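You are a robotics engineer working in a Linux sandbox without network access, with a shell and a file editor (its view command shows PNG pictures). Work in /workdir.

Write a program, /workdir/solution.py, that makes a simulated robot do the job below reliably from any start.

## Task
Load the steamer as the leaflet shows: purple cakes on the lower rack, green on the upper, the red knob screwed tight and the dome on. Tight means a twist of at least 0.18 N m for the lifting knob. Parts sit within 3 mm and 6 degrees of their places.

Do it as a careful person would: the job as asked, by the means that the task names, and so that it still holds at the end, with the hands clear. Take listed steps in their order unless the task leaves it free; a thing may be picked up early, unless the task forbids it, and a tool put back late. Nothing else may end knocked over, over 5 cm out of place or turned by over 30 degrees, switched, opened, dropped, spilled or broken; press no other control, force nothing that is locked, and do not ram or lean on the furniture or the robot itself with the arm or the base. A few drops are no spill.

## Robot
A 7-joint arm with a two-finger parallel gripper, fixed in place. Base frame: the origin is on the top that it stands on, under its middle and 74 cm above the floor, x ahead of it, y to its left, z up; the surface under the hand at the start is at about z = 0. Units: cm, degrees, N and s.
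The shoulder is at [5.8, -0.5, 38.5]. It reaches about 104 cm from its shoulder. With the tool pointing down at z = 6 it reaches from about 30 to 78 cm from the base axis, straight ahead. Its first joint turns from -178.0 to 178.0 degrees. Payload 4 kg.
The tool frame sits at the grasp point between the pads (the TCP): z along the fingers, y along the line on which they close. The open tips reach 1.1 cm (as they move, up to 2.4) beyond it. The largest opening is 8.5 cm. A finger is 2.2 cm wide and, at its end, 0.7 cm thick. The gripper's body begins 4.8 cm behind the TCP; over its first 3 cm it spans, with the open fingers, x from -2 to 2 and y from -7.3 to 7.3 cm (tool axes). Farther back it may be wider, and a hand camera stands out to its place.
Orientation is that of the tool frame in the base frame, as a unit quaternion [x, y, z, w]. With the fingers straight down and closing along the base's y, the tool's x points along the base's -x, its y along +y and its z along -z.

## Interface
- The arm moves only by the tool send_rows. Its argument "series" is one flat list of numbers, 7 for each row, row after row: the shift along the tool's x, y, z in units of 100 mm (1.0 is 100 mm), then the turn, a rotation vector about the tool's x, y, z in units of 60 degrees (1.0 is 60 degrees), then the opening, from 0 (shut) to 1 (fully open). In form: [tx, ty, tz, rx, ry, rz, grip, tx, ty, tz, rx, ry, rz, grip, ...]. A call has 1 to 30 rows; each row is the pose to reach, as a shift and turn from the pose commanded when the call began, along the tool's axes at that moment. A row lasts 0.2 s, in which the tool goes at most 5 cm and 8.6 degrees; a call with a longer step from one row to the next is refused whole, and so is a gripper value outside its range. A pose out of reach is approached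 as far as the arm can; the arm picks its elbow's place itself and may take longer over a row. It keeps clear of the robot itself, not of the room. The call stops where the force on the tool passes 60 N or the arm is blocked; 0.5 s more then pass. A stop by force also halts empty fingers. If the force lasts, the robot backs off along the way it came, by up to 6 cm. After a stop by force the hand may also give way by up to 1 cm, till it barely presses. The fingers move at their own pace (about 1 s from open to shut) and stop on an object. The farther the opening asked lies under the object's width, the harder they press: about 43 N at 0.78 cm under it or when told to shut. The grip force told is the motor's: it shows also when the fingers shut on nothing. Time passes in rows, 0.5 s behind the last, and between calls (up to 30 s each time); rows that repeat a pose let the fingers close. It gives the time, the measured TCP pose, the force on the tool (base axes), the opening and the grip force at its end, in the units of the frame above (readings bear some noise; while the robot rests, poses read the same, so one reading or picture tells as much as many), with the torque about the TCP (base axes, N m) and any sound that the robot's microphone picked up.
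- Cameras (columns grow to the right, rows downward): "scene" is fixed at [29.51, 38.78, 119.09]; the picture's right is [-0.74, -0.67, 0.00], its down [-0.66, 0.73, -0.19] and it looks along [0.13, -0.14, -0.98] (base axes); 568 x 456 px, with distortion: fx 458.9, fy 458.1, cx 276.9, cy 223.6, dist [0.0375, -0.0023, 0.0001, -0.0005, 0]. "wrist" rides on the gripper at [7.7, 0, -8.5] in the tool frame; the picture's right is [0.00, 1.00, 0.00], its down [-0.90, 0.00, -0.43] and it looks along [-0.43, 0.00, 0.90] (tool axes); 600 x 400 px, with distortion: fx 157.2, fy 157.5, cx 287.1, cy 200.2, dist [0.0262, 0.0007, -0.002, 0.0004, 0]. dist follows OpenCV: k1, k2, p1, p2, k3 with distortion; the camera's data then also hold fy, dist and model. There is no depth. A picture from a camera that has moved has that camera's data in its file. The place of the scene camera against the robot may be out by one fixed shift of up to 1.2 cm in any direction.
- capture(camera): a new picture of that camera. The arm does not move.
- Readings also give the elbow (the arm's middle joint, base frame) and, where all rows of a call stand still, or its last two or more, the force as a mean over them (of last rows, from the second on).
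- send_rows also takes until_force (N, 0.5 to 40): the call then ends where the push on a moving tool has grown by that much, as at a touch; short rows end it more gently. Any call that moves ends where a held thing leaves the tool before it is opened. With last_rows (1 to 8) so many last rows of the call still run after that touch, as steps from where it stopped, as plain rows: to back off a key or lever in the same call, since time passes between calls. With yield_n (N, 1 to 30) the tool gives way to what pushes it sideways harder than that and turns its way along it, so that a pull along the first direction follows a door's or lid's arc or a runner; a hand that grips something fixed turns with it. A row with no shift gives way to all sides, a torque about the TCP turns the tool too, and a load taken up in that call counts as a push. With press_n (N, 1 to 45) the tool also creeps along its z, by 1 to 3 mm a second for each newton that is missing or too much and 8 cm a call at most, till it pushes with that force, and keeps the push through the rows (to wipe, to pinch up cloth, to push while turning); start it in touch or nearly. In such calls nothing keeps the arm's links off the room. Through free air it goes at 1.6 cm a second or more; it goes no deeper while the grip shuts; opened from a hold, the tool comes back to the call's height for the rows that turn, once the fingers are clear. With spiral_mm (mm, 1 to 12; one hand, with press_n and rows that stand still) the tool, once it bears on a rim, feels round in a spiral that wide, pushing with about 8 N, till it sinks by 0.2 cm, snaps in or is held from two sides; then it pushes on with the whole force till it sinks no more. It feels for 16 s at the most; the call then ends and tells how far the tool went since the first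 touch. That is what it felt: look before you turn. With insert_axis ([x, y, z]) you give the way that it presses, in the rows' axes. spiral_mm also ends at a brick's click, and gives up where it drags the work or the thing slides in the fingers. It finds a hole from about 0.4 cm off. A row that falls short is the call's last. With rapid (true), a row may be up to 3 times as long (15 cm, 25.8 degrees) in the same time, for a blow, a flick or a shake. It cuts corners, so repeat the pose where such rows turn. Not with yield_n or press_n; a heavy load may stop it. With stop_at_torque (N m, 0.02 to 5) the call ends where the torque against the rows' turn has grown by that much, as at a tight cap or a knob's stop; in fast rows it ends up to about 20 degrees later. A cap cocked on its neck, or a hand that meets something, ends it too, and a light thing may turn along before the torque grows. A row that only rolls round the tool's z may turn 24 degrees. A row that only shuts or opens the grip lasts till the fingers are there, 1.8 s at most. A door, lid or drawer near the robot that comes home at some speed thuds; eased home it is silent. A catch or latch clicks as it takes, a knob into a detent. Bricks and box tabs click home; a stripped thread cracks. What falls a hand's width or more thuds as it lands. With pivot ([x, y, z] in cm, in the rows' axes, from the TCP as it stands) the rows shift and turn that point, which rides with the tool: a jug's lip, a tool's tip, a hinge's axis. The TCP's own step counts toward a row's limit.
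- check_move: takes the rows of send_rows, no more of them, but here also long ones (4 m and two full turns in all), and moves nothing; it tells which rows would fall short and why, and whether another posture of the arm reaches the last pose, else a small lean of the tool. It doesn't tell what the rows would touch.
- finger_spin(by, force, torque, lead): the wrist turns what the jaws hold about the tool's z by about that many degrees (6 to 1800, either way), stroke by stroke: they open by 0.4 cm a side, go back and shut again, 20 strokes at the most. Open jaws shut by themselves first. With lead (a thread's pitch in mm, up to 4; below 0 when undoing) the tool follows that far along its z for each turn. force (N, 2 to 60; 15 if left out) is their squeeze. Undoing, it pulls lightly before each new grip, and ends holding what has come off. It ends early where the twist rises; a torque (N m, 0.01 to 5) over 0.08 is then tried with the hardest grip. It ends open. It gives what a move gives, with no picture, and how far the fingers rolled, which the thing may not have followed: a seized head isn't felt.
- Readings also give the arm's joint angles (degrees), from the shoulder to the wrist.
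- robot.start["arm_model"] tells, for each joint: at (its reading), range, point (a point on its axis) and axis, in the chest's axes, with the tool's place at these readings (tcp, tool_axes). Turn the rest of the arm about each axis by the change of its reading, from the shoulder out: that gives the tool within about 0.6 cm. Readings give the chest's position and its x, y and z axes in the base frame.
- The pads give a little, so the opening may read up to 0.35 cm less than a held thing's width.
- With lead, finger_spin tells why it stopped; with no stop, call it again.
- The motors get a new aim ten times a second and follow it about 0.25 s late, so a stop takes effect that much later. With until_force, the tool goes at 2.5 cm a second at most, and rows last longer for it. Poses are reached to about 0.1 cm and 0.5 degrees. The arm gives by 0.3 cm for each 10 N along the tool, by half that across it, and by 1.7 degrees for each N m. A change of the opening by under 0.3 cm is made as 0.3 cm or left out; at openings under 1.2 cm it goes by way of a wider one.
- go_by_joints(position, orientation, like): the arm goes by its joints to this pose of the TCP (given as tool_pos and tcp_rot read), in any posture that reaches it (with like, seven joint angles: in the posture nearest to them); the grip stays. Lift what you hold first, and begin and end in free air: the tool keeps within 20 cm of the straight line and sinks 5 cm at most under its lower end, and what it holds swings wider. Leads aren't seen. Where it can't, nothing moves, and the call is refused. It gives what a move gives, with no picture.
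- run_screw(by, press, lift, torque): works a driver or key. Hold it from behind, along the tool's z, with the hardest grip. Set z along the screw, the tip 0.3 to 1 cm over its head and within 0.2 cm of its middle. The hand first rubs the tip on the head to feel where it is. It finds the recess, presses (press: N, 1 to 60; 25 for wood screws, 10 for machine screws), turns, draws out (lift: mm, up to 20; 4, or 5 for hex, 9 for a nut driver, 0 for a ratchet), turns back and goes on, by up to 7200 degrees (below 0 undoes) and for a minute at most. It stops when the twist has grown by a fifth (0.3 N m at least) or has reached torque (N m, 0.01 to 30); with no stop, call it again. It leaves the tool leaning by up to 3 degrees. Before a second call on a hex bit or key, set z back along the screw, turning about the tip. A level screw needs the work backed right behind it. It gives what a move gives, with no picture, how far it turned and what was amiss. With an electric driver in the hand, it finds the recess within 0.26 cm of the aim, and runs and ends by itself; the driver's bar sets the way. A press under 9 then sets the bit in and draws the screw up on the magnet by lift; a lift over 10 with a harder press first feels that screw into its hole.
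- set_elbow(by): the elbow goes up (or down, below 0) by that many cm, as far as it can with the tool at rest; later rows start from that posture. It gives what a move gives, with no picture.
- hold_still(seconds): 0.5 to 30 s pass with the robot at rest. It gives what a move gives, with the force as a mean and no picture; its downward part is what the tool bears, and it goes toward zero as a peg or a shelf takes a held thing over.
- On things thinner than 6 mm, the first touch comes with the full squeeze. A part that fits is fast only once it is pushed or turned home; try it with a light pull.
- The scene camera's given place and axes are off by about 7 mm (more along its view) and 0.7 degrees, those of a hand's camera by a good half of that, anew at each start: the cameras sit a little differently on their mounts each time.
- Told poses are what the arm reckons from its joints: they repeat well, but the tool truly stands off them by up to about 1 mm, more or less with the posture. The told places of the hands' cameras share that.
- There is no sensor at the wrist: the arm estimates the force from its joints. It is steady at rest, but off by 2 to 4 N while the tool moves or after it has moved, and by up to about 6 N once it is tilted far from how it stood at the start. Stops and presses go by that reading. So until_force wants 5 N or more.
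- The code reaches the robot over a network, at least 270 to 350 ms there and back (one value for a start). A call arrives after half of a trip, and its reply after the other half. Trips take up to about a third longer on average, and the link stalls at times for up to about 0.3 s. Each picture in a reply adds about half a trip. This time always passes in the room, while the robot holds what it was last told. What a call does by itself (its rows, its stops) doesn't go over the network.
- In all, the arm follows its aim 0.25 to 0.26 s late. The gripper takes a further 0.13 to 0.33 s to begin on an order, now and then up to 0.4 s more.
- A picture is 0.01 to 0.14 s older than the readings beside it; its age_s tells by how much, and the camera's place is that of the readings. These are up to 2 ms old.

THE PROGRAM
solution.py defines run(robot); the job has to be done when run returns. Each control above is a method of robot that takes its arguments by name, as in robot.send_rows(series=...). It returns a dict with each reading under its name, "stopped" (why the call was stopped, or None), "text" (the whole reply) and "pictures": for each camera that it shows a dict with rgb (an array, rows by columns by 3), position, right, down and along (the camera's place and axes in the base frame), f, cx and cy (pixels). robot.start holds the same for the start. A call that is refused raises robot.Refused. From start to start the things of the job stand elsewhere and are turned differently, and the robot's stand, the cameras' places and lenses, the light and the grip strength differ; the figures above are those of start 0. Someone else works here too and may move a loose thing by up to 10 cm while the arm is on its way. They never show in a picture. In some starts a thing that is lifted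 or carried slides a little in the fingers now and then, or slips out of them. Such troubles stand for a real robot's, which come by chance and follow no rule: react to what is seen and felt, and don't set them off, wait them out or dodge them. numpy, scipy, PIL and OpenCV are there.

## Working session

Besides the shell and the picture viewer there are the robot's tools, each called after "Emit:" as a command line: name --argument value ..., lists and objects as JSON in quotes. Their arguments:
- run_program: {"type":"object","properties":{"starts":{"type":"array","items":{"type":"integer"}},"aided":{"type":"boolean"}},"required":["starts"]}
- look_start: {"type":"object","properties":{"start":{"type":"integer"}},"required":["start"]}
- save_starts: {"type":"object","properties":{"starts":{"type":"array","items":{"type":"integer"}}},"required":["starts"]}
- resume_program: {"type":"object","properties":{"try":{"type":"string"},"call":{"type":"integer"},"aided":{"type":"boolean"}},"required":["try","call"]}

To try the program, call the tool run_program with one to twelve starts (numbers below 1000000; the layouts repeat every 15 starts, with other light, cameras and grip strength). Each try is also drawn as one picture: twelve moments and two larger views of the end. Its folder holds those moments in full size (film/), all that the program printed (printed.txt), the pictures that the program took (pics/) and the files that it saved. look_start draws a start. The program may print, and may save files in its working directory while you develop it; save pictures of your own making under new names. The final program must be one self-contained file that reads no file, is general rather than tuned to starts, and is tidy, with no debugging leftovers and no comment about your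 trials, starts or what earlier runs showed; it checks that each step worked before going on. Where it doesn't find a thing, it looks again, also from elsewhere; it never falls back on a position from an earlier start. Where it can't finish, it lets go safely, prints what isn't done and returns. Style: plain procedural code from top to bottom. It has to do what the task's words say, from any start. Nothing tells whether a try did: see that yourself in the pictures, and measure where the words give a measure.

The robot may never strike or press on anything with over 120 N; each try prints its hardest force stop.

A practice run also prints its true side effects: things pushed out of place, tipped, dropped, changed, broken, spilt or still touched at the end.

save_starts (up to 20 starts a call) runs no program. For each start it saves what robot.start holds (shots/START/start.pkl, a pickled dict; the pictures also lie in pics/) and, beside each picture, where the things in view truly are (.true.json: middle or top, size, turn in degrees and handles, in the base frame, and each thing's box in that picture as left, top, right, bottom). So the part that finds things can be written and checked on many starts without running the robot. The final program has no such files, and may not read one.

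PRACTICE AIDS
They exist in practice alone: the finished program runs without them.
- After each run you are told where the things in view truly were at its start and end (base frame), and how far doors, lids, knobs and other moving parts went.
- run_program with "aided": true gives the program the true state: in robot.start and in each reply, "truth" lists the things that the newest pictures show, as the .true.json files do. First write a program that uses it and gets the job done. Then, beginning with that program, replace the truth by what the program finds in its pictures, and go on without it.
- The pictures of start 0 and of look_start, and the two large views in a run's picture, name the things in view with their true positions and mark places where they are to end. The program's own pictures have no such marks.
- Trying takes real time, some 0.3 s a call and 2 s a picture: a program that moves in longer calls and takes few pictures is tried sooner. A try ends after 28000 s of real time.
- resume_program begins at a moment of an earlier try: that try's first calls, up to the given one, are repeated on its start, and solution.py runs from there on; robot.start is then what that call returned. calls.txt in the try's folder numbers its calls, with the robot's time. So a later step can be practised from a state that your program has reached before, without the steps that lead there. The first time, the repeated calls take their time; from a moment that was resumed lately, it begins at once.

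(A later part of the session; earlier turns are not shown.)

View /workdir/dev/a.png

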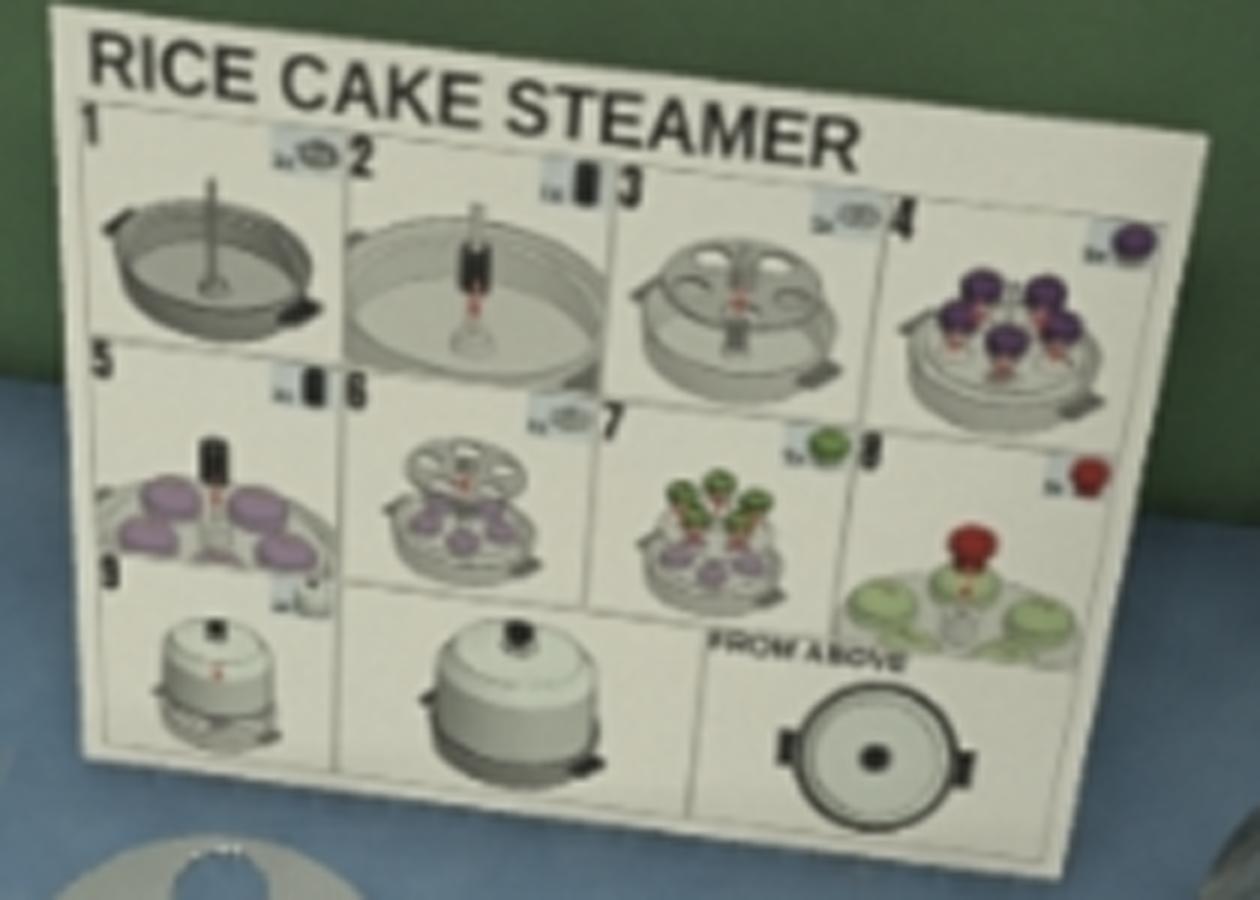

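View /workdir/runs/002_start10/pics/000_scene.png

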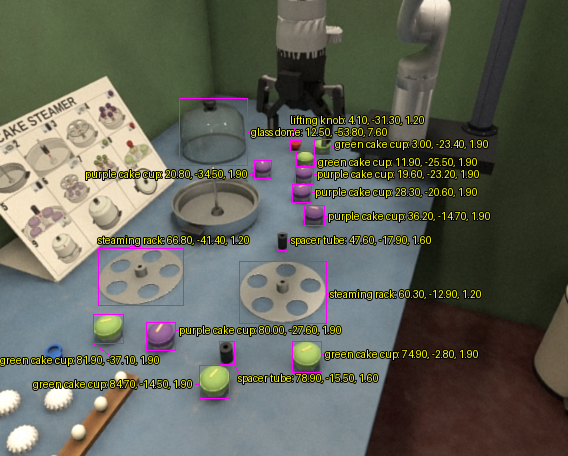

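```bash
cd /workdir; ls runs runs/*; cat shots/6/pics/000_*.true.json | python3 -c "
import sys,re
s=sys.stdin.read()
for m in re.findall(r'\{\"name\": \"steamer[^}]*\}',s): print(m)
"; cat shots/7/pics/000_*.true.json | python3 -c "
import sys,re
s=sys.stdin.read()
for m in re.findall(r'\{\"name\": \"steamer[^}]*\}',s): print(m)
"; python3 -c "
import json,glob
names={}
for f in glob.glob('shots/*/pics/*.true.json'):
    for t in json.load(open(f))['things']:
        names.setdefault(t['name'],set()).update(t.keys())
print(names)
import pickle
for i in range(15):
    s=pickle.load(open(f'shots/{i}/start.pkl','rb'))
    for c,p in s['pictures'].items(): print(i,c,p['rgb'].shape,p['position'],p['along'],p['f'],p['cx'],p['cy'],p['dist'][:2])
"
```

```text
runs:
002_start10

runs/002_start10:
pics
{"name": "steamer pan", "centre": [32.0, -37.0, 6.7], "size": [24.4, 20.6, 13.4], "yaw": 180.0, "tilt": 0, "foot_top_z": [0.0, 13.4], "box": [230, 162, 312, 228]}
{"name": "steamer pan", "centre": [32.0, -37.0, 6.7], "size": [24.4, 20.6, 13.4], "yaw": 180.0, "tilt": 0, "foot_top_z": [0.0, 13.4], "box": [165, 3, 306, 188]}
{"name": "steamer pan", "centre": [48.8, -3.5, 6.7], "size": [24.4, 20.6, 13.4], "yaw": -135.0, "tilt": 0, "foot_top_z": [0.0, 13.4], "box": [271, 145, 346, 205]}
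{"name": "steamer pan", "centre": [48.8, -3.5, 6.7], "size": [24.4, 20.6, 13.4], "yaw": -135.0, "tilt": 0, "foot_top_z": [0.0, 13.4], "box": [116, 99, 229, 199]}
{'spacer tube': {'name', 'centre', 'tilt', 'yaw', 'foot_top_z', 'box', 'size'}, 'steaming rack': {'name', 'centre', 'tilt', 'yaw', 'foot_top_z', 'box', 'size'}, 'purple cake cup': {'name', 'centre', 'tilt', 'yaw', 'foot_top_z', 'box', 'size'}, 'green cake cup': {'name', 'centre', 'tilt', 'yaw', 'foot_top_z', 'box', 'size'}, 'glass dome': {'name', 'centre', 'tilt', 'yaw', 'foot_top_z', 'box', 'size'}, 'lifting knob': {'name', 'centre', 'tilt', 'yaw', 'foot_top_z', 'box', 'size'}, 'steamer pan': {'name', 'centre', 'tilt', 'yaw', 'foot_top_z', 'box', 'size'}}
0 scene (456, 568, 3) [ 29.51  38.78 119.09] [ 0.1251 -0.1377 -0.9825] 458.9 276.9 223.6 [ 0.0375 -0.0023]
0 wrist (400, 600, 3) [46.5   4.32 39.58] [ 0.43    0.0051 -0.9028] 157.2 287.1 200.2 [0.0262 0.0007]
1 scene (456, 568, 3) [6.4490e+01 2.0000e-02 1.1214e+02] [-0.121  -0.1665 -0.9786] 379.1 276.9 223.6 [ 0.0375 -0.0023]
1 wrist (400, 600, 3) [46.6   1.4  37.25] [ 0.4324  0.0016 -0.9017] 157.2 287.1 200.2 [0.0262 0.0007]
2 scene (456, 568, 3) [ 13.75  35.33 106.58] [ 0.293  -0.2159 -0.9314] 482.6 276.9 223.6 [ 0.0375 -0.0023]
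2 wrist (400, 600, 3) [ 37.98 -29.52  43.77] [ 4.303e-01 -5.000e-04 -9.027e-01] 157.2 287.1 200.2 [0.0262 0.0007]
3 scene (456, 568, 3) [ 57.09  58.5  107.7 ] [-0.1119 -0.2982 -0.9479] 436.5 276.9 223.6 [ 0.0375 -0.0023]
3 wrist (400, 600, 3) [45.7  17.18 41.66] [ 4.307e-01 -3.000e-04 -9.025e-01] 157.2 287.1 200.2 [0.0262 0.0007]
4 scene (456, 568, 3) [ 38.65  34.01 110.35] [-0.0581 -0.275  -0.9597] 415.3 276.9 223.6 [ 0.0375 -0.0023]
4 wrist (400, 600, 3) [ 38.46 -28.73  35.63] [ 4.308e-01  6.000e-04 -9.024e-01] 157.2 287.1 200.2 [0.0262 0.0007]
5 scene (456, 568, 3) [ 52.89  51.94 113.99] [ 0.0289 -0.3794 -0.9248] 516.9 276.9 223.6 [ 0.0375 -0.0023]
5 wrist (400, 600, 3) [45.9   9.13 40.99] [ 4.312e-01  9.000e-04 -9.023e-01] 157.2 287.1 200.2 [0.0262 0.0007]
6 scene (456, 568, 3) [ 55.48  -5.96 109.27] [-0.1673 -0.1992 -0.9656] 421.0 276.9 223.6 [ 0.0375 -0.0023]
6 wrist (400, 600, 3) [ 32.64 -29.    33.2 ] [ 0.4315 -0.0017 -0.9021] 157.2 287.1 200.2 [0.0262 0.0007]
7 scene (456, 568, 3) [ 24.05  51.25 147.  ] [ 0.1426 -0.243  -0.9595] 508.1 276.9 223.6 [ 0.0375 -0.0023]
7 wrist (400, 600, 3) [42.24 21.6  41.34] [ 0.4303 -0.     -0.9026] 157.2 287.1 200.2 [0.0262 0.0007]
8 scene (456, 568, 3) [  1.79 -30.45 114.94] [ 0.2233  0.1258 -0.9666] 420.1 276.9 223.6 [ 0.0375 -0.0023]
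8 wrist (400, 600, 3) [ 42.3  -20.88  43.83] [ 0.4297 -0.0025 -0.903 ] 157.2 287.1 200.2 [0.0262 0.0007]
9 scene (456, 568, 3) [ 56.22  61.89 141.65] [-0.0376 -0.3088 -0.9504] 509.4 276.9 223.6 [ 0.0375 -0.0023]
9 wrist (400, 600, 3) [ 37.02 -18.11  43.57] [ 4.300e-01  9.000e-04 -9.029e-01] 157.2 287.1 200.2 [0.0262 0.0007]
10 scene (456, 568, 3) [122.19  12.65  65.8 ] [-0.7482 -0.3145 -0.5842] 476.9 276.9 223.6 [ 0.0375 -0.0023]
10 wrist (400, 600, 3) [ 45.21 -12.5   38.65] [ 0.4295 -0.0021 -0.903 ] 157.2 287.1 200.2 [0.0262 0.0007]
11 scene (456, 568, 3) [82.23 88.47 72.85] [-0.3445 -0.7174 -0.6055] 418.7 276.9 223.6 [ 0.0375 -0.0023]
11 wrist (400, 600, 3) [46.43  6.28 37.71] [ 0.4316  0.0025 -0.9021] 157.2 287.1 200.2 [0.0262 0.0007]
12 scene (456, 568, 3) [ 39.24  41.75 106.18] [ 0.0876 -0.2339 -0.9683] 431.2 276.9 223.6 [ 0.0375 -0.0023]
12 wrist (400, 600, 3) [ 44.66 -14.7   43.79] [ 4.276e-01 -6.000e-04 -9.040e-01] 157.2 287.1 200.2 [0.0262 0.0007]
13 scene (456, 568, 3) [ 21.81  25.84 107.88] [ 0.2255 -0.2031 -0.9528] 581.9 276.9 223.6 [ 0.0375 -0.0023]
13 wrist (400, 600, 3) [32.31 12.54 35.15] [ 0.4284 -0.0015 -0.9035] 157.2 287.1 200.2 [0.0262 0.0007]
14 scene (456, 568, 3) [ 26.41  52.75 135.75] [ 0.1366 -0.3434 -0.9292] 617.6 276.9 223.6 [ 0.0375 -0.0023]
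14 wrist (400, 600, 3) [35.19 12.07 40.66] [ 4.304e-01  2.000e-04 -9.027e-01] 157.2 287.1 200.2 [0.0262 0.0007]
```

```bash
cd /workdir; cat > dev/lib0.py <<'E'
import numpy as np, cv2, pickle, time
from scipy.spatial.transform import Rotation as Rot
S={}
def pose(r): return np.array(r['tool_pos'],float), Rot.from_quat(r['tcp_rot']).as_matrix()
def down(yaw,tilt=0):
    # tool pointing down, camera side (tool x) toward -heading; tilt leans the fingers toward heading
    return Rot.from_euler('z',yaw,degrees=True).as_matrix()@Rot.from_euler('y',-tilt,degrees=True).as_matrix()@np.diag([-1.,1,-1])
def init(robot):
    S['robot']=robot; S['p'],S['R']=pose(robot.start); S['g']=1.0; S['r']=robot.start
def move(p,R=None,g=None,v=4.5,w=8.0,**kw):
    p=np.array(p,float); R=S['R'] if R is None else R; g=S['g'] if g is None else g
    while True:
        d=S['R'].T@(p-S['p']); rv=Rot.from_matrix(S['R'].T@R).as_rotvec(degrees=True)
        n=max(1,int(np.ceil(max(np.linalg.norm(d)/v,np.linalg.norm(rv)/w))))
        m=min(n,30); rows=[]
        for k in range(1,m+1): rows+=list(d*k/n/10)+list(rv*k/n/60)+[g]
        t=time.time()
        r=S['robot'].send_rows(series=[float(x) for x in rows],**kw)
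        S['p']=S['p']+S['R']@d*m/n; S['R']=S['R']@Rot.from_rotvec(rv*m/n,degrees=True).as_matrix(); S['g']=g; S['r']=r
        if r['stopped'] or m==n: break
    return r
def snap(name,cam='wrist'):
    r=S['robot'].capture(camera=cam)
    pickle.dump(r,open(name+'.pkl','wb'))
    cv2.imwrite(name+'.png',r['pictures'][cam]['rgb'][:,:,::-1])
    return r
E
cat dev/lib0.py > solution.py; cat >> solution.py <<'E'
def run(robot):
    init(robot)
    r=move([54,4,28]); print(r['text']); print(r.keys(), r['pictures'].keys())
    r=snap('a0'); print(r['text']); print(r.keys())
    # leaflet
    r=move([62,-2,30],down(-45,15)); print(r['text']); snap('leaf0')
    r=move([70,-8,27],down(-45,15)); print(r['text']); snap('leaf1')
    r=move([54,4,28],down(0,0))
    r=move([52,6,17],down(0,0)); snap('pan0')
    r=move([52,6,22],down(0,0))
    r=move([60.5,30.6,22],down(20,0))
    r=move([60.5,30.6,6],down(20,0)); snap('rack0'); print(r['text'])
    r=move([44.9,20.1,9],down(20,0))
    r=move([44.9,20.1,5],down(20,0)); snap('spacer0')
    r=move([39.5,17.8,6],down(20,0)); snap('knob0')
    r=move([38.4,37.6,9],down(40,0))
    r=move([38.4,37.6,6],down(40,0)); snap('cup0')
    r=move([38.4,37.6,16],down(40,0))
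    print(robot.check_move(series=[0,0,0.5,0,0,0,1, 5,0,0,0,0,0,1]))
E
```

```text
(no output)
```

Emit:
run_program --starts '[0]' --aided true

```text
start 0: the program ran to its end; ended at 28 s after 23 calls; force stops 0; side effects: none; picture: runs/003_start0/film.png
truly, at the start (base frame, cm): spacer tube middle [44.9, 20.1, 1.6], turned 22.0 degrees; steaming rack middle [60.5, 30.6, 1.2], turned -132.0 degrees; purple cake cup middle [35.0, 24.5, 1.9], turned 173.0 degrees; purple cake cup middle [30.2, 9.6, 1.9], turned -36.0 degrees; purple cake cup middle [82.8, 41.2, 1.9], turned 161.0 degrees; purple cake cup middle [33.2, 0.7, 1.9], turned 55.0 degrees; purple cake cup middle [24.3, -24.3, 1.9], turned 102.0 degrees; spacer tube middle [64.9, 0.6, 1.6], turned 74.0 degrees; steaming rack middle [74.5, 18.3, 1.2], turned -135.0 degrees; green cake cup middle [38.4, 37.6, 1.9], turned 73.0 degrees; green cake cup middle [97.1, 18.4, 1.9], turned 28.0 degrees; green cake cup middle [20.6, 4.3, 1.9], turned -157.0 degrees; green cake cup middle [28.6, -11.7, 1.9], turned -52.0 degrees; green cake cup middle [86.7, 27.6, 1.9], turned 59.0 degrees; glass dome middle [44.5, -20.6, 7.6], turned -130.0 degrees; lifting knob middle [39.5, 17.8, 1.2], turned -143.0 degrees
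truly, at the end (base frame, cm): spacer tube middle [44.9, 20.1, 1.6], turned 22.0 degrees; steaming rack middle [60.5, 30.6, 1.2], turned -132.0 degrees; purple cake cup middle [35.0, 24.5, 1.9], turned 173.0 degrees; purple cake cup middle [30.2, 9.6, 1.9], turned -36.0 degrees; purple cake cup middle [82.8, 41.2, 1.9], turned 161.0 degrees; purple cake cup middle [33.2, 0.7, 1.9], turned 55.0 degrees; spacer tube middle [64.9, 0.6, 1.6], turned 74.0 degrees; steaming rack middle [74.5, 18.3, 1.2], turned -135.0 degrees; green cake cup middle [38.4, 37.6, 1.9], turned 73.0 degrees; green cake cup middle [97.1, 18.4, 1.9], turned 28.0 degrees; green cake cup middle [20.6, 4.3, 1.9], turned -157.0 degrees; green cake cup middle [28.6, -11.7, 1.9], turned -52.0 degrees; green cake cup middle [86.7, 27.6, 1.9], turned 59.0 degrees; glass dome middle [44.5, -20.6, 7.6], turned -130.0 degrees; lifting knob middle [39.5, 17.8, 1.2], turned -143.0 degrees; steamer pan middle [52.3, 7.1, 6.7], turned -135.0 degrees
opped': None, 'text': 'would fall short: row 2 (row 2: joint 4 at its end (1 is at the shoulder); short by 22.4 cm and 0.0 degrees; no clear posture reaches the last pose from here)', 'would fall short': 'row 2 (row 2: joint 4 at its end (1 is at the shoulder); short by 22.4 cm and 0.0 degrees; no clear posture reaches the last pose from here)', 'truth': [{'name': 'spacer tube', 'centre': [44.9, 20.1, 1.6], 'size': [2.2, 2.2, 3.1], 'yaw': 22.0, 'tilt': 0, 'foot_top_z': [0.0, 3.1]}, {'name': 'steaming rack', 'centre': [60.5, 30.6, 1.2], 'size': [16.6, 16.7, 2.3], 'yaw': -132.0, 'tilt': 0, 'foot_top_z': [0.0, 2.3]}, {'name': 'purple cake cup', 'centre': [35.0, 24.5, 1.9], 'size': [4.7, 4.7, 3.8], 'yaw': 173.0, 'tilt': 0, 'foot_top_z': [0.0, 3.9]}, {'name': 'purple cake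 cup', 'centre': [30.2, 9.6, 1.9], 'size': [4.7, 4.7, 3.8], 'yaw': -36.0, 'tilt': 0, 'foot_top_z': [0.0, 3.9]}, {'name': 'purple cake cup', 'centre': [82.8, 41.2, 1.9], 'size': [4.7, 4.7, 3.8], 'yaw': 161.0, 'tilt': 0, 'foot_top_z': [0.0, 3.9]}, {'name': 'purple cake cup', 'centre': [33.2, 0.7, 1.9], 'size': [4.7, 4.7, 3.8], 'yaw': 55.0, 'tilt': 0, 'foot_top_z': [0.0, 3.9]}, {'name': 'purple cake cup', 'centre': [24.3, -24.3, 1.9], 'size': [4.7, 4.7, 3.8], 'yaw': 102.0, 'tilt': 0, 'foot_top_z': [0.0, 3.9]}, {'name': 'spacer tube', 'centre': [64.9, 0.6, 1.6], 'size': [2.2, 2.2, 3.1], 'yaw': 74.0, 'tilt': 0, 'foot_top_z': [0.0, 3.1]}, {'name': 'steaming rack', 'centre': [74.5, 18.3, 1.2], 'size': [16.6, 16.7, 2.3], 'yaw': -135.0, 'tilt': 0, 'foot_top_z': [0.0, 2.3]}, {'name': 'green cake cup', 'centre': [38.4, 37.6, 1.9], 'size': [4.7, 4.7, 3.8], 'yaw': 73.0, 'tilt': 0, 'foot_top_z': [0.0, 3.9]}, {'name': 'green cake cup', 'centre': [97.1, 18.4, 1.9], 'size': [4.7, 4.7, 3.8], 'yaw': 28.0, 'tilt': 0, 'foot_top_z': [0.0, 3.9]}, {'name': 'green cake cup', 'centre': [20.6, 4.3, 1.9], 'size': [4.7, 4.7, 3.8], 'yaw': -157.0, 'tilt': 0, 'foot_top_z': [0.0, 3.9]}, {'name': 'green cake cup', 'centre': [28.6, -11.7, 1.9], 'size': [4.7, 4.7, 3.8], 'yaw': -52.0, 'tilt': 0, 'foot_top_z': [0.0, 3.9]}, {'name': 'green cake cup', 'centre': [86.7, 27.6, 1.9], 'size': [4.7, 4.7, 3.8], 'yaw': 59.0, 'tilt': 0, 'foot_top_z': [0.0, 3.9]}, {'name': 'glass dome', 'centre': [44.5, -20.6, 7.6], 'size': [19.2, 19.2, 15.2], 'yaw': -130.0, 'tilt': 0, 'foot_top_z': [0.0, 15.2]}, {'name': 'lifting knob', 'centre': [39.5, 17.8, 1.2], 'size': [3.2, 3.2, 2.4], 'yaw': -143.0, 'tilt': 0, 'foot_top_z': [0.0, 2.4]}], 'pictures': {}}
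```

```bash
cd /workdir; ls -R runs/003_start0 | head -80; cat runs/003_start0/calls.txt | cut -c1-200; head -c 4000 runs/003_start0/printed.txt
```

```text
runs/003_start0:
a0.pkl
a0.png
calls.txt
cup0.pkl
cup0.png
film
film.png
knob0.pkl
knob0.png
leaf0.pkl
leaf0.png
leaf1.pkl
leaf1.png
pan0.pkl
pan0.png
pics
printed.txt
rack0.pkl
rack0.png
solution.py
spacer0.pkl
spacer0.png

runs/003_start0/film:
00_0s.png
01_0s.png
02_5s.png
03_5s.png
04_11s.png
05_11s.png
06_18s.png
07_18s.png
08_23s.png
09_23s.png
10_28s.png
11_28s.png

runs/003_start0/pics:
000_scene.json
000_scene.png
000_wrist.json
000_wrist.png
002_wrist.json
002_wrist.png
004_wrist.json
004_wrist.png
007_wrist.json
007_wrist.png
010_wrist.json
010_wrist.png
015_wrist.json
015_wrist.png
019_wrist.json
019_wrist.png
021_wrist.json
021_wrist.png
025_wrist.json
025_wrist.png
1 0.9 s send_rows
2 1.2 s capture
3 3.4 s send_rows
4 3.7 s capture
5 5.5 s send_rows
6 5.8 s capture
7 7.9 s send_rows
8 9.5 s send_rows
9 9.8 s capture
10 11.2 s send_rows
11 13.4 s send_rows
12 15.2 s send_rows
13 15.5 s capture
14 17.6 s send_rows
15 18.6 s send_rows
16 18.9 s capture
17 20.3 s send_rows
18 20.6 s capture
19 23.4 s send_rows
20 25.1 s send_rows
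21 25.4 s capture
22 27.2 s send_rows
23 27.5 s check_move
clock: 0.9
tool_pos: [53.99, 3.97, 27.94]
tcp_rot: [0.0, 1.0, 0.001, 0.0]
contact_force: [-0.1, -0.2, 0.0]
torque: [0.25, 0.09, -0.13]
finger_gap: 8.53
grip_force: 0.0
joint angles: [-27.5, 42.2, -56.0, 89.1, 36.6, 68.6, 144.7]
elbow: [30.38, -13.6, 69.99]
joints allow a turn about the tool's z of: [360.0, -50.0]
chest position: [-0.01, 0.01, 38.48]
chest axes: [[1.0, 0.0, 0.0], [0.0, 1.0, 0.0], [0.0, 0.0, 1.0]]
dict_keys(['stopped', 'text', 'clock', 'tool_pos', 'tcp_rot', 'contact_force', 'torque', 'finger_gap', 'grip_force', 'joint angles', 'elbow', "joints allow a turn about the tool's z of", 'chest position', 'chest axes', 'truth', 'pictures']) dict_keys([])
taken
dict_keys(['stopped', 'text', 'taken', 'truth', 'pictures'])
clock: 3.4
tool_pos: [62.05, -2.05, 29.98]
tcp_rot: [0.378, 0.917, -0.049, 0.122]
contact_force: [0.0, 0.1, 0.8]
torque: [0.09, 0.0, -0.14]
finger_gap: 8.53
grip_force: 0.1
joint angles: [-18.5, 37.9, -38.6, 83.7, 40.5, 62.3, 104.5]
elbow: [30.0, -8.71, 71.91]
joints allow a turn about the tool's z of: [350.0, -80.0]
chest position: [-0.01, 0.01, 38.48]
chest axes: [[1.0, 0.0, 0.0], [0.0, 1.0, 0.0], [0.0, 0.0, 1.0]]
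clock: 5.5
tool_pos: [69.99, -8.01, 26.99]
tcp_rot: [0.378, 0.917, -0.049, 0.12]
contact_force: [0.7, -0.9, -0.3]
torque: [0.27, 0.1, -0.27]
finger_gap: 8.53
grip_force: 0.1
joint angles: [-19.3, 49.1, -36.2, 67.1, 42.2, 65.2, 114.4]
elbow: [35.59, -11.07, 66.29]
joints allow a turn about the tool's z of: [340.0, -70.0]
chest position: [-0.01, 0.01, 38.48]
chest axes: [[1.0, -0.0001, 0.0], [0.0001, 1.0, 0.0], [0.0, 0.0, 1.0]]
clock: 15.2
tool_pos: [60.49, 30.57, 6.01]
tcp_rot: [-0.175, 0.984, -0.002, 0.0]
contact_force: [0.8, 0.1, -0.1]
torque: [0.13, 0.11, -0.13]
finger_gap: 8.53
grip_force: 0.0
joint angles: [11.1, 73.0, -45.3, 63.1, 50.5, 62.3, 143.3]
elbow: [45.5, 6.99, 51.19]
joints allow a turn about the tool's z of: [360.0, -40.0]
chest position: [-0.01, 0.01, 38.48]
chest axes: [[1.0, 0.0, 0.0], [0.0, 1.0, 0.0], [0.0, 0.0, 1.0]]
{'stopped': None, 'text': 'would fall short: row 2 (row 2: joint 4 at its end (1 is at the shoulder); short by 22.4 cm and 0.0 degrees; no clear posture reaches the last pose from here)', 'would fall short': 'row 2 (row 2: joint 4 at its end (1 is at the shoulder); short by 22.4 cm and 0.0 degrees; no clear posture reaches the last pose from here)', 'truth': [{'name': 'spacer tube', 'centre': [44.9, 20.1, 1.6], 'size': [2.2, 2.2, 3.1], 'yaw': 22.0, 'tilt': 0, 'foot_top_z': [0.0, 3.1]}, {'name': 'steaming rack', 'centre': [60.5, 30.6, 1.2], 'size': [16.6, 16.7, 2.3], 'yaw': -132.0, 'tilt': 0, 'foot_top_z': [0.0, 2.3]}, {'name': 'purple cake cup', 'centre': [35.0, 24.5, 1.9], 'size': [4.7, 4.7, 3.8], 'yaw': 173.0, 'tilt': 0, 'foot_top_z': [0.0, 3.9]}, {'name': 'purple cake cup', 'centre': [30.2, 9.6, 1.9], 'size': [4.7, 4.7, 3.8], 'yaw': -36.0, 'tilt': 0, 'foot_top_z': [0.0, 3.9]}, {'name': 'purple cake cup', 'centre': [82.8, 41.2, 1.9], 'size':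 [4.7, 4.7, 3.8], 'yaw': 161.0, 'tilt': 0, 'foot_top_z': [0.0, 3.9]}, {'name': 'purple cake cup', 'centre': [33.2, 0.7, 1.9], 'size': [4.7, 4.7, 3.8], 'yaw': 55.0, 'tilt': 0, 'foot_top_z': [0.0, 3.9]}, {'name': 'purple cake cup', 'centre': [24.3, -24.3, 1.9], 'size': [4.7, 4.7, 3.8], 'yaw': 102.0, 'tilt': 0, 'foot_top_z': [0.0, 3.9]}, {'name': 'spacer tube', 'centre': [64.9, 0.6, 1.6], 'size': [2.2, 2.2, 3.1], 'yaw': 74.0, 'tilt': 0, 'foot_top_z': [0.0, 3.1]}, {'name': 'steaming rack', 'centre': [74.5, 18.3, 1.2], 'size': [16.6, 16.7, 2.3], 'yaw': -135.0, 'tilt': 0, 'foot_top_z': [0.0, 2.3]}, {'name': 'green cake cup', 'centre': [38.4, 37.6, 1.9], 'size': [4.7, 4.7, 3.8], 'yaw': 73.0, 'tilt': 0, 'foot_top_z': [0.0, 3.9]}, {'name': 'green cake cup', 'centre': [97.1, 18.4, 1.9], 'size': [4.7, 4.7, 3.8], 'yaw': 28.0, 'tilt': 0, 'foot_top_z': [0.0, 3.9]}, {'name': 'green cake cup', 'centre': [20.6, 4.3, 1.9], 'size': [4.7, 4.7, 3.8], 'yaw': -157.0, 'tilt': 0, 'foot_top_z': [0.0, 3.9]}, {'name': 'green cake cup', 'centre': [2
```

```bash
cd /workdir; cat > dev/up.py <<'E'
import cv2,sys,numpy as np
# usage: up.py out scale cols files...
out,sc,cols=sys.argv[1],float(sys.argv[2]),int(sys.argv[3])
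ims=[]
for f in sys.argv[4:]:
    crop=None
    if '@' in f: f,c=f.split('@'); crop=list(map(int,c.split(',')))
    im=cv2.imread(f)
    if crop: im=im[crop[1]:crop[3],crop[0]:crop[2]]
    im=cv2.resize(im,None,fx=sc,fy=sc,interpolation=cv2.INTER_CUBIC if sc>1 else cv2.INTER_AREA)
    cv2.putText(im,f.split('/')[-1][:-4],(3,14),0,0.5,(0,255,255),1)
    ims.append(im)
H=max(i.shape[0] for i in ims);W=max(i.shape[1] for i in ims)
M=np.zeros((-(-len(ims)//cols)*H,cols*W,3),np.uint8)
for k,im in enumerate(ims): M[k//cols*H:k//cols*H+im.shape[0],k%cols*W:k%cols*W+im.shape[1]]=im
cv2.imwrite(out,M)
E
R=runs/003_start0; python3 dev/up.py dev/a.png 1.5 2 $R/leaf0.png $R/leaf1.png $R/pan0.png $R/rack0.png; python3 dev/up.py dev/b.png 2.5 3 $R/spacer0.png@170,80,410,300 $R/knob0.png@170,80,410,300 $R/cup0.png@170,80,410,300
```

```text
(no output)
```

View /workdir/dev/a.png

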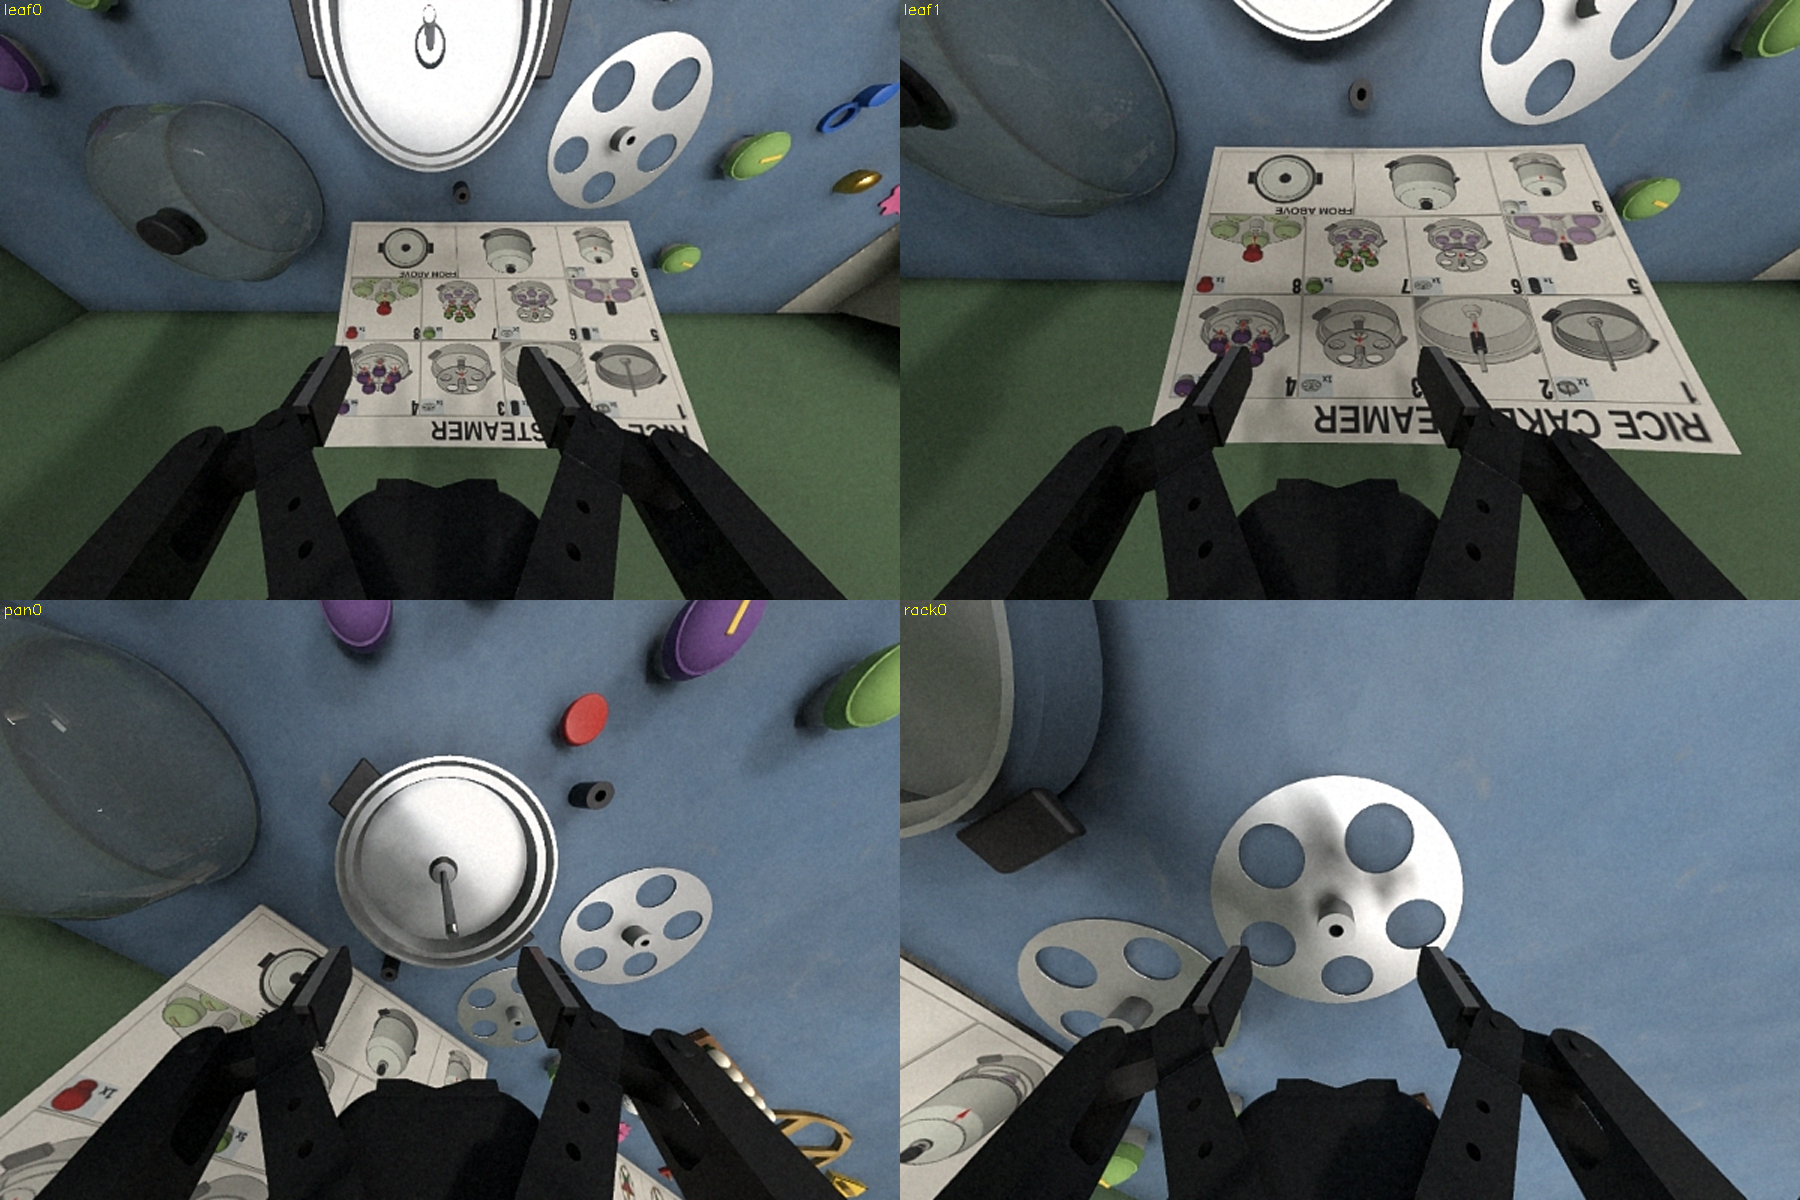

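View /workdir/dev/b.png

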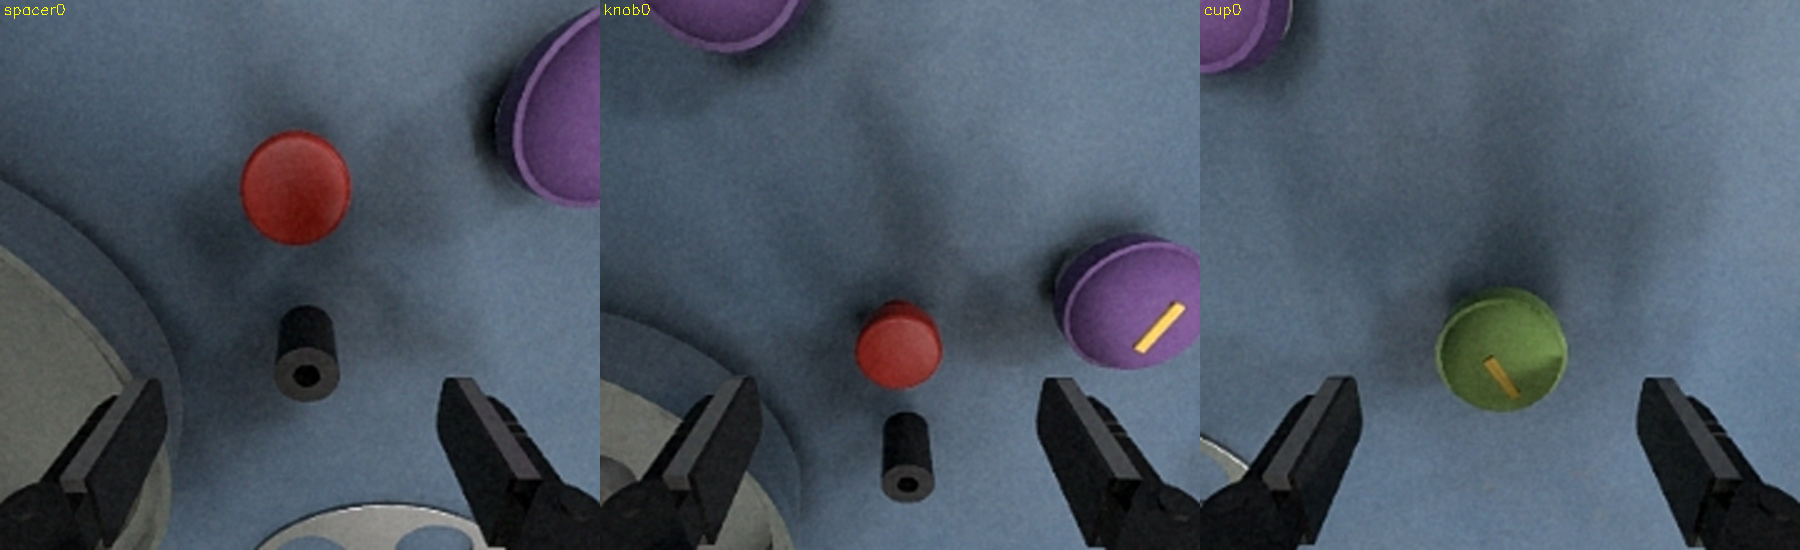

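```bash
cd /workdir; cat > dev/k.py <<'E'
import pickle,numpy as np
from scipy.spatial.transform import Rotation as Rot
np.set_printoptions(precision=3,suppress=True,linewidth=150)
def fk(m,q):
    R=np.eye(3);t=np.zeros(3);pts=[];ax=[]
    for a,p,u,x in zip(m['at'],m['point'],m['axis'],q):
        p=np.array(p);u=np.array(u);u=u/np.linalg.norm(u)
        pts.append(R@p+t);ax.append(R@u)
        Q=Rot.from_rotvec(u*np.radians(x-a)).as_matrix()
        t=t+R@(p-Q@p);R=R@Q
    return R@m['tcp']+t,R@np.array(m['tool_axes']).T,np.array(pts),np.array(ax)
if __name__=='__main__':
  for i in [0,2,6]:
    s=pickle.load(open(f'shots/{i}/start.pkl','rb'));m=s['arm_model']
    p,R,pts,ax=fk(m,np.zeros(7))
    print(p+s['chest position']);print(R);print(np.c_[pts+s['chest position'],ax])
  s=pickle.load(open(f'shots/0/start.pkl','rb'));m=s['arm_model']
  for i in range(15):
    s2=pickle.load(open(f'shots/{i}/start.pkl','rb'))
    p,R,_,_=fk(m,s2['joint angles']);print(p+s['chest position']-s2['tool_pos'])
E
python3 dev/k.py
cat > dev/plate.py <<'E'
import pickle,numpy as np,cv2
def proj(c,P):
    d=np.array(P,float)-c['position'];x=d@c['right'];y=d@c['down'];z=d@c['along'];x=x/z;y=y/z
    k1,k2,p1,p2,k3=c['dist'];r2=x*x+y*y;k=1+k1*r2+k2*r2*r2
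    return np.stack([c['f']*(x*k+2*p1*x*y+p2*(r2+2*x*x))+c['cx'],c['fy']*(y*k+p1*(r2+2*y*y)+2*p2*x*y)+c['cy']],-1)
def ortho(c,z,x0,x1,y0,y1,res):
    X,Y=np.meshgrid(np.arange(x1,x0,-res),np.arange(y1,y0,-res),indexing='ij')
    uv=proj(c,np.stack([X,Y,X*0+z],-1)).astype(np.float32)
    return cv2.remap(c['rgb'],uv[...,0],uv[...,1],cv2.INTER_CUBIC)
if __name__=='__main__':
  ims=[]
  for i in [0,2,4,8,9,12]:
    s=pickle.load(open(f'shots/{i}/start.pkl','rb'));c=s['pictures']['scene']
    im=ortho(c,10,-30,30,-30,30,0.1)[:,:,::-1].copy()
    for k in range(0,600,100): cv2.line(im,(k,0),(k,600),(0,255,255),1);cv2.line(im,(0,k),(600,k),(0,255,255),1)
    ims.append(im)
  cv2.imwrite('dev/a.png',np.vstack([np.hstack(ims[:3]),np.hstack(ims[3:])]))
E
python3 dev/plate.py
```

```text
[  5.983   0.132 142.943]
[[-1. -0.  0.]
 [ 0. -1. -0.]
 [ 0. -0.  1.]]
[[  5.99    0.01   25.65    0.      0.      1.   ]
 [  5.989  -0.531  38.48    0.      1.      0.   ]
 [  5.985  -1.166  59.523  -0.      0.     -1.   ]
 [  5.992  -0.526  80.561   0.      1.     -0.   ]
 [  5.997   0.102 101.4    -0.      0.     -1.   ]
 [  5.992   0.119 111.992   0.      1.      0.   ]
 [  5.989   0.138 128.742  -0.      0.     -1.   ]]
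[  6.009   0.126 142.955]
[[-1. -0.  0.]
 [ 0. -1.  0.]
 [ 0.  0.  1.]]
[[  6.01    0.     25.66    0.      0.      1.   ]
 [  6.012  -0.532  38.49   -0.      1.      0.   ]
 [  6.009  -1.18   59.526  -0.      0.     -1.   ]
 [  6.007  -0.534  80.566   0.      1.     -0.   ]
 [  6.01    0.104 101.413  -0.     -0.     -1.   ]
 [  6.007   0.116 112.005   0.      1.     -0.   ]
 [  6.007   0.134 128.755  -0.     -0.     -1.   ]]
[  6.003   0.121 142.922]
[[-1. -0.  0.]
 [ 0. -1. -0.]
 [ 0. -0.  1.]]
[[  6.      0.     25.63    0.      0.      1.   ]
 [  6.002  -0.541  38.46    0.      1.      0.   ]
 [  5.993  -1.176  59.501   0.     -0.     -1.   ]
 [  6.     -0.538  80.538   0.      1.      0.   ]
 [  5.999   0.102 101.374   0.      0.     -1.   ]
 [  6.002   0.118 111.972   0.      1.      0.   ]
 [  6.002   0.128 128.712  -0.      0.     -1.   ]]
[-0.001  0.034  0.021]
[ 0.01  -0.088  0.042]
[-0.036 -0.034 -0.063]
[ 0.03  -0.096  0.009]
[ 0.02  -0.014  0.053]
[ 0.005  0.001 -0.018]
[-0.078  0.024 -0.028]
[ 0.008 -0.052  0.049]
[-0.036  0.067  0.011]
[-0.09  -0.022  0.023]
[-0.012 -0.058  0.018]
[-0.007  0.004  0.032]
[-0.05  -0.073  0.034]
[-0.046  0.025 -0.019]
[0.042 0.06  0.021]
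```

View /workdir/dev/a.png

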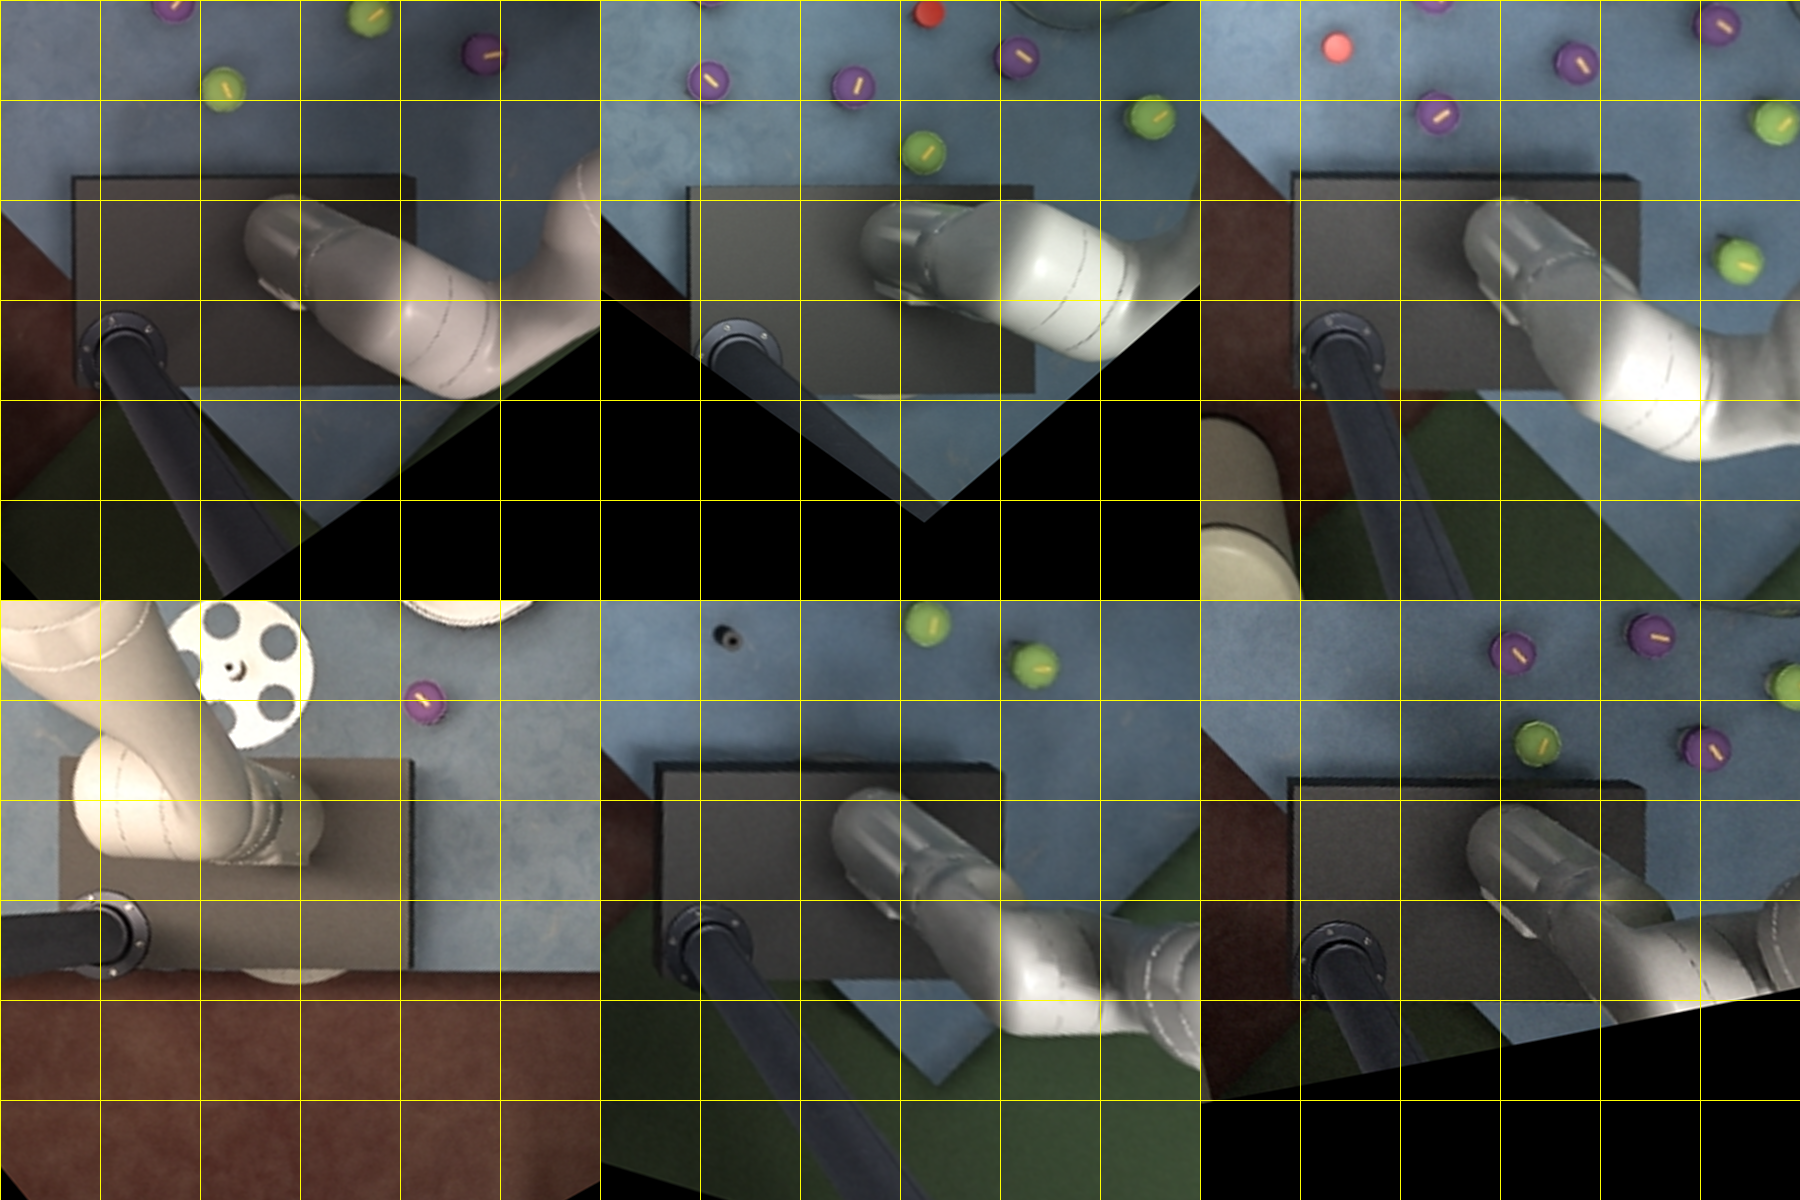

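```bash
cd /workdir; cat > dev/cam.py <<'E'
import pickle,numpy as np,cv2,json
np.set_printoptions(precision=2,suppress=True,linewidth=150)
def proj(c,P):
    d=np.array(P,float)-c['position'];x=d@c['right'];y=d@c['down'];z=d@c['along'];x=x/z;y=y/z
    k1,k2,p1,p2,k3=c['dist'];r2=x*x+y*y;k=1+k1*r2+k2*r2*r2
    return np.stack([c['f']*(x*k+2*p1*x*y+p2*(r2+2*x*x))+c['cx'],c['fy']*(y*k+p1*(r2+2*y*y)+2*p2*x*y)+c['cy']],-1)
def ray(c,uv):
    K=np.array([[c['f'],0,c['cx']],[0,c['fy'],c['cy']],[0,0,1]])
    n=cv2.undistortPointsIter(np.array(uv,float).reshape(-1,1,2),K,np.array(c['dist'],float),None,None,(3,30,1e-9)).reshape(-1,2)
    d=n[:,:1]*c['right']+n[:,1:]*c['down']+c['along']
    return d/np.linalg.norm(d,axis=1)[:,None]
def hit(c,uv,z):
    d=ray(c,uv);return c['position']+d*((z-c['position'][2])/d[:,2])[:,None]
def tri(cs,uvs):
    A=0;b=0
    for c,uv in zip(cs,uvs):
        d=ray(c,uv)[0];M=np.eye(3)-np.outer(d,d);A=A+M;b=b+M@c['position']
    return np.linalg.solve(A,b)
def load(f):
    r=pickle.load(open(f,'rb'));return list(r['pictures'].values())[-1]
E
python3 -c "
import sys;sys.path.insert(0,'dev')
from cam import *
a=load('runs/003_start0/leaf0.pkl');b=load('runs/003_start0/leaf1.pkl')
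for u,v in [((352,222),(1215-900,147)),((634,222),(1585-900,144)),((710,451),(1741-900,453))]:
    print(tri([a,b],[np.array(u)/1.5,np.array(v)/1.5]),hit(a,np.array(u)/1.5,0))
s=pickle.load(open('shots/2/start.pkl','rb'))['pictures']['scene']
print(hit(s,[[180+85/6,757/6],[180+1060/6,877/6]],0.5))
print(hit(s,[[180+50/6,5/6],[180+1208/6,137/6]],25))
"

```

```text
[ 57.06 -13.99   0.5 ] [[ 57.08 -14.29   0.  ]]
[86.97 16.1   0.8 ] [[88.04 16.57  0.  ]]
[98.06  5.35 26.45] [[214.75   6.88   0.  ]]
[[ 81.21  11.88   0.5 ]
 [ 52.08 -17.82   0.5 ]]
[[ 93.18   0.9   25.  ]
 [ 63.45 -29.16  25.  ]]
```

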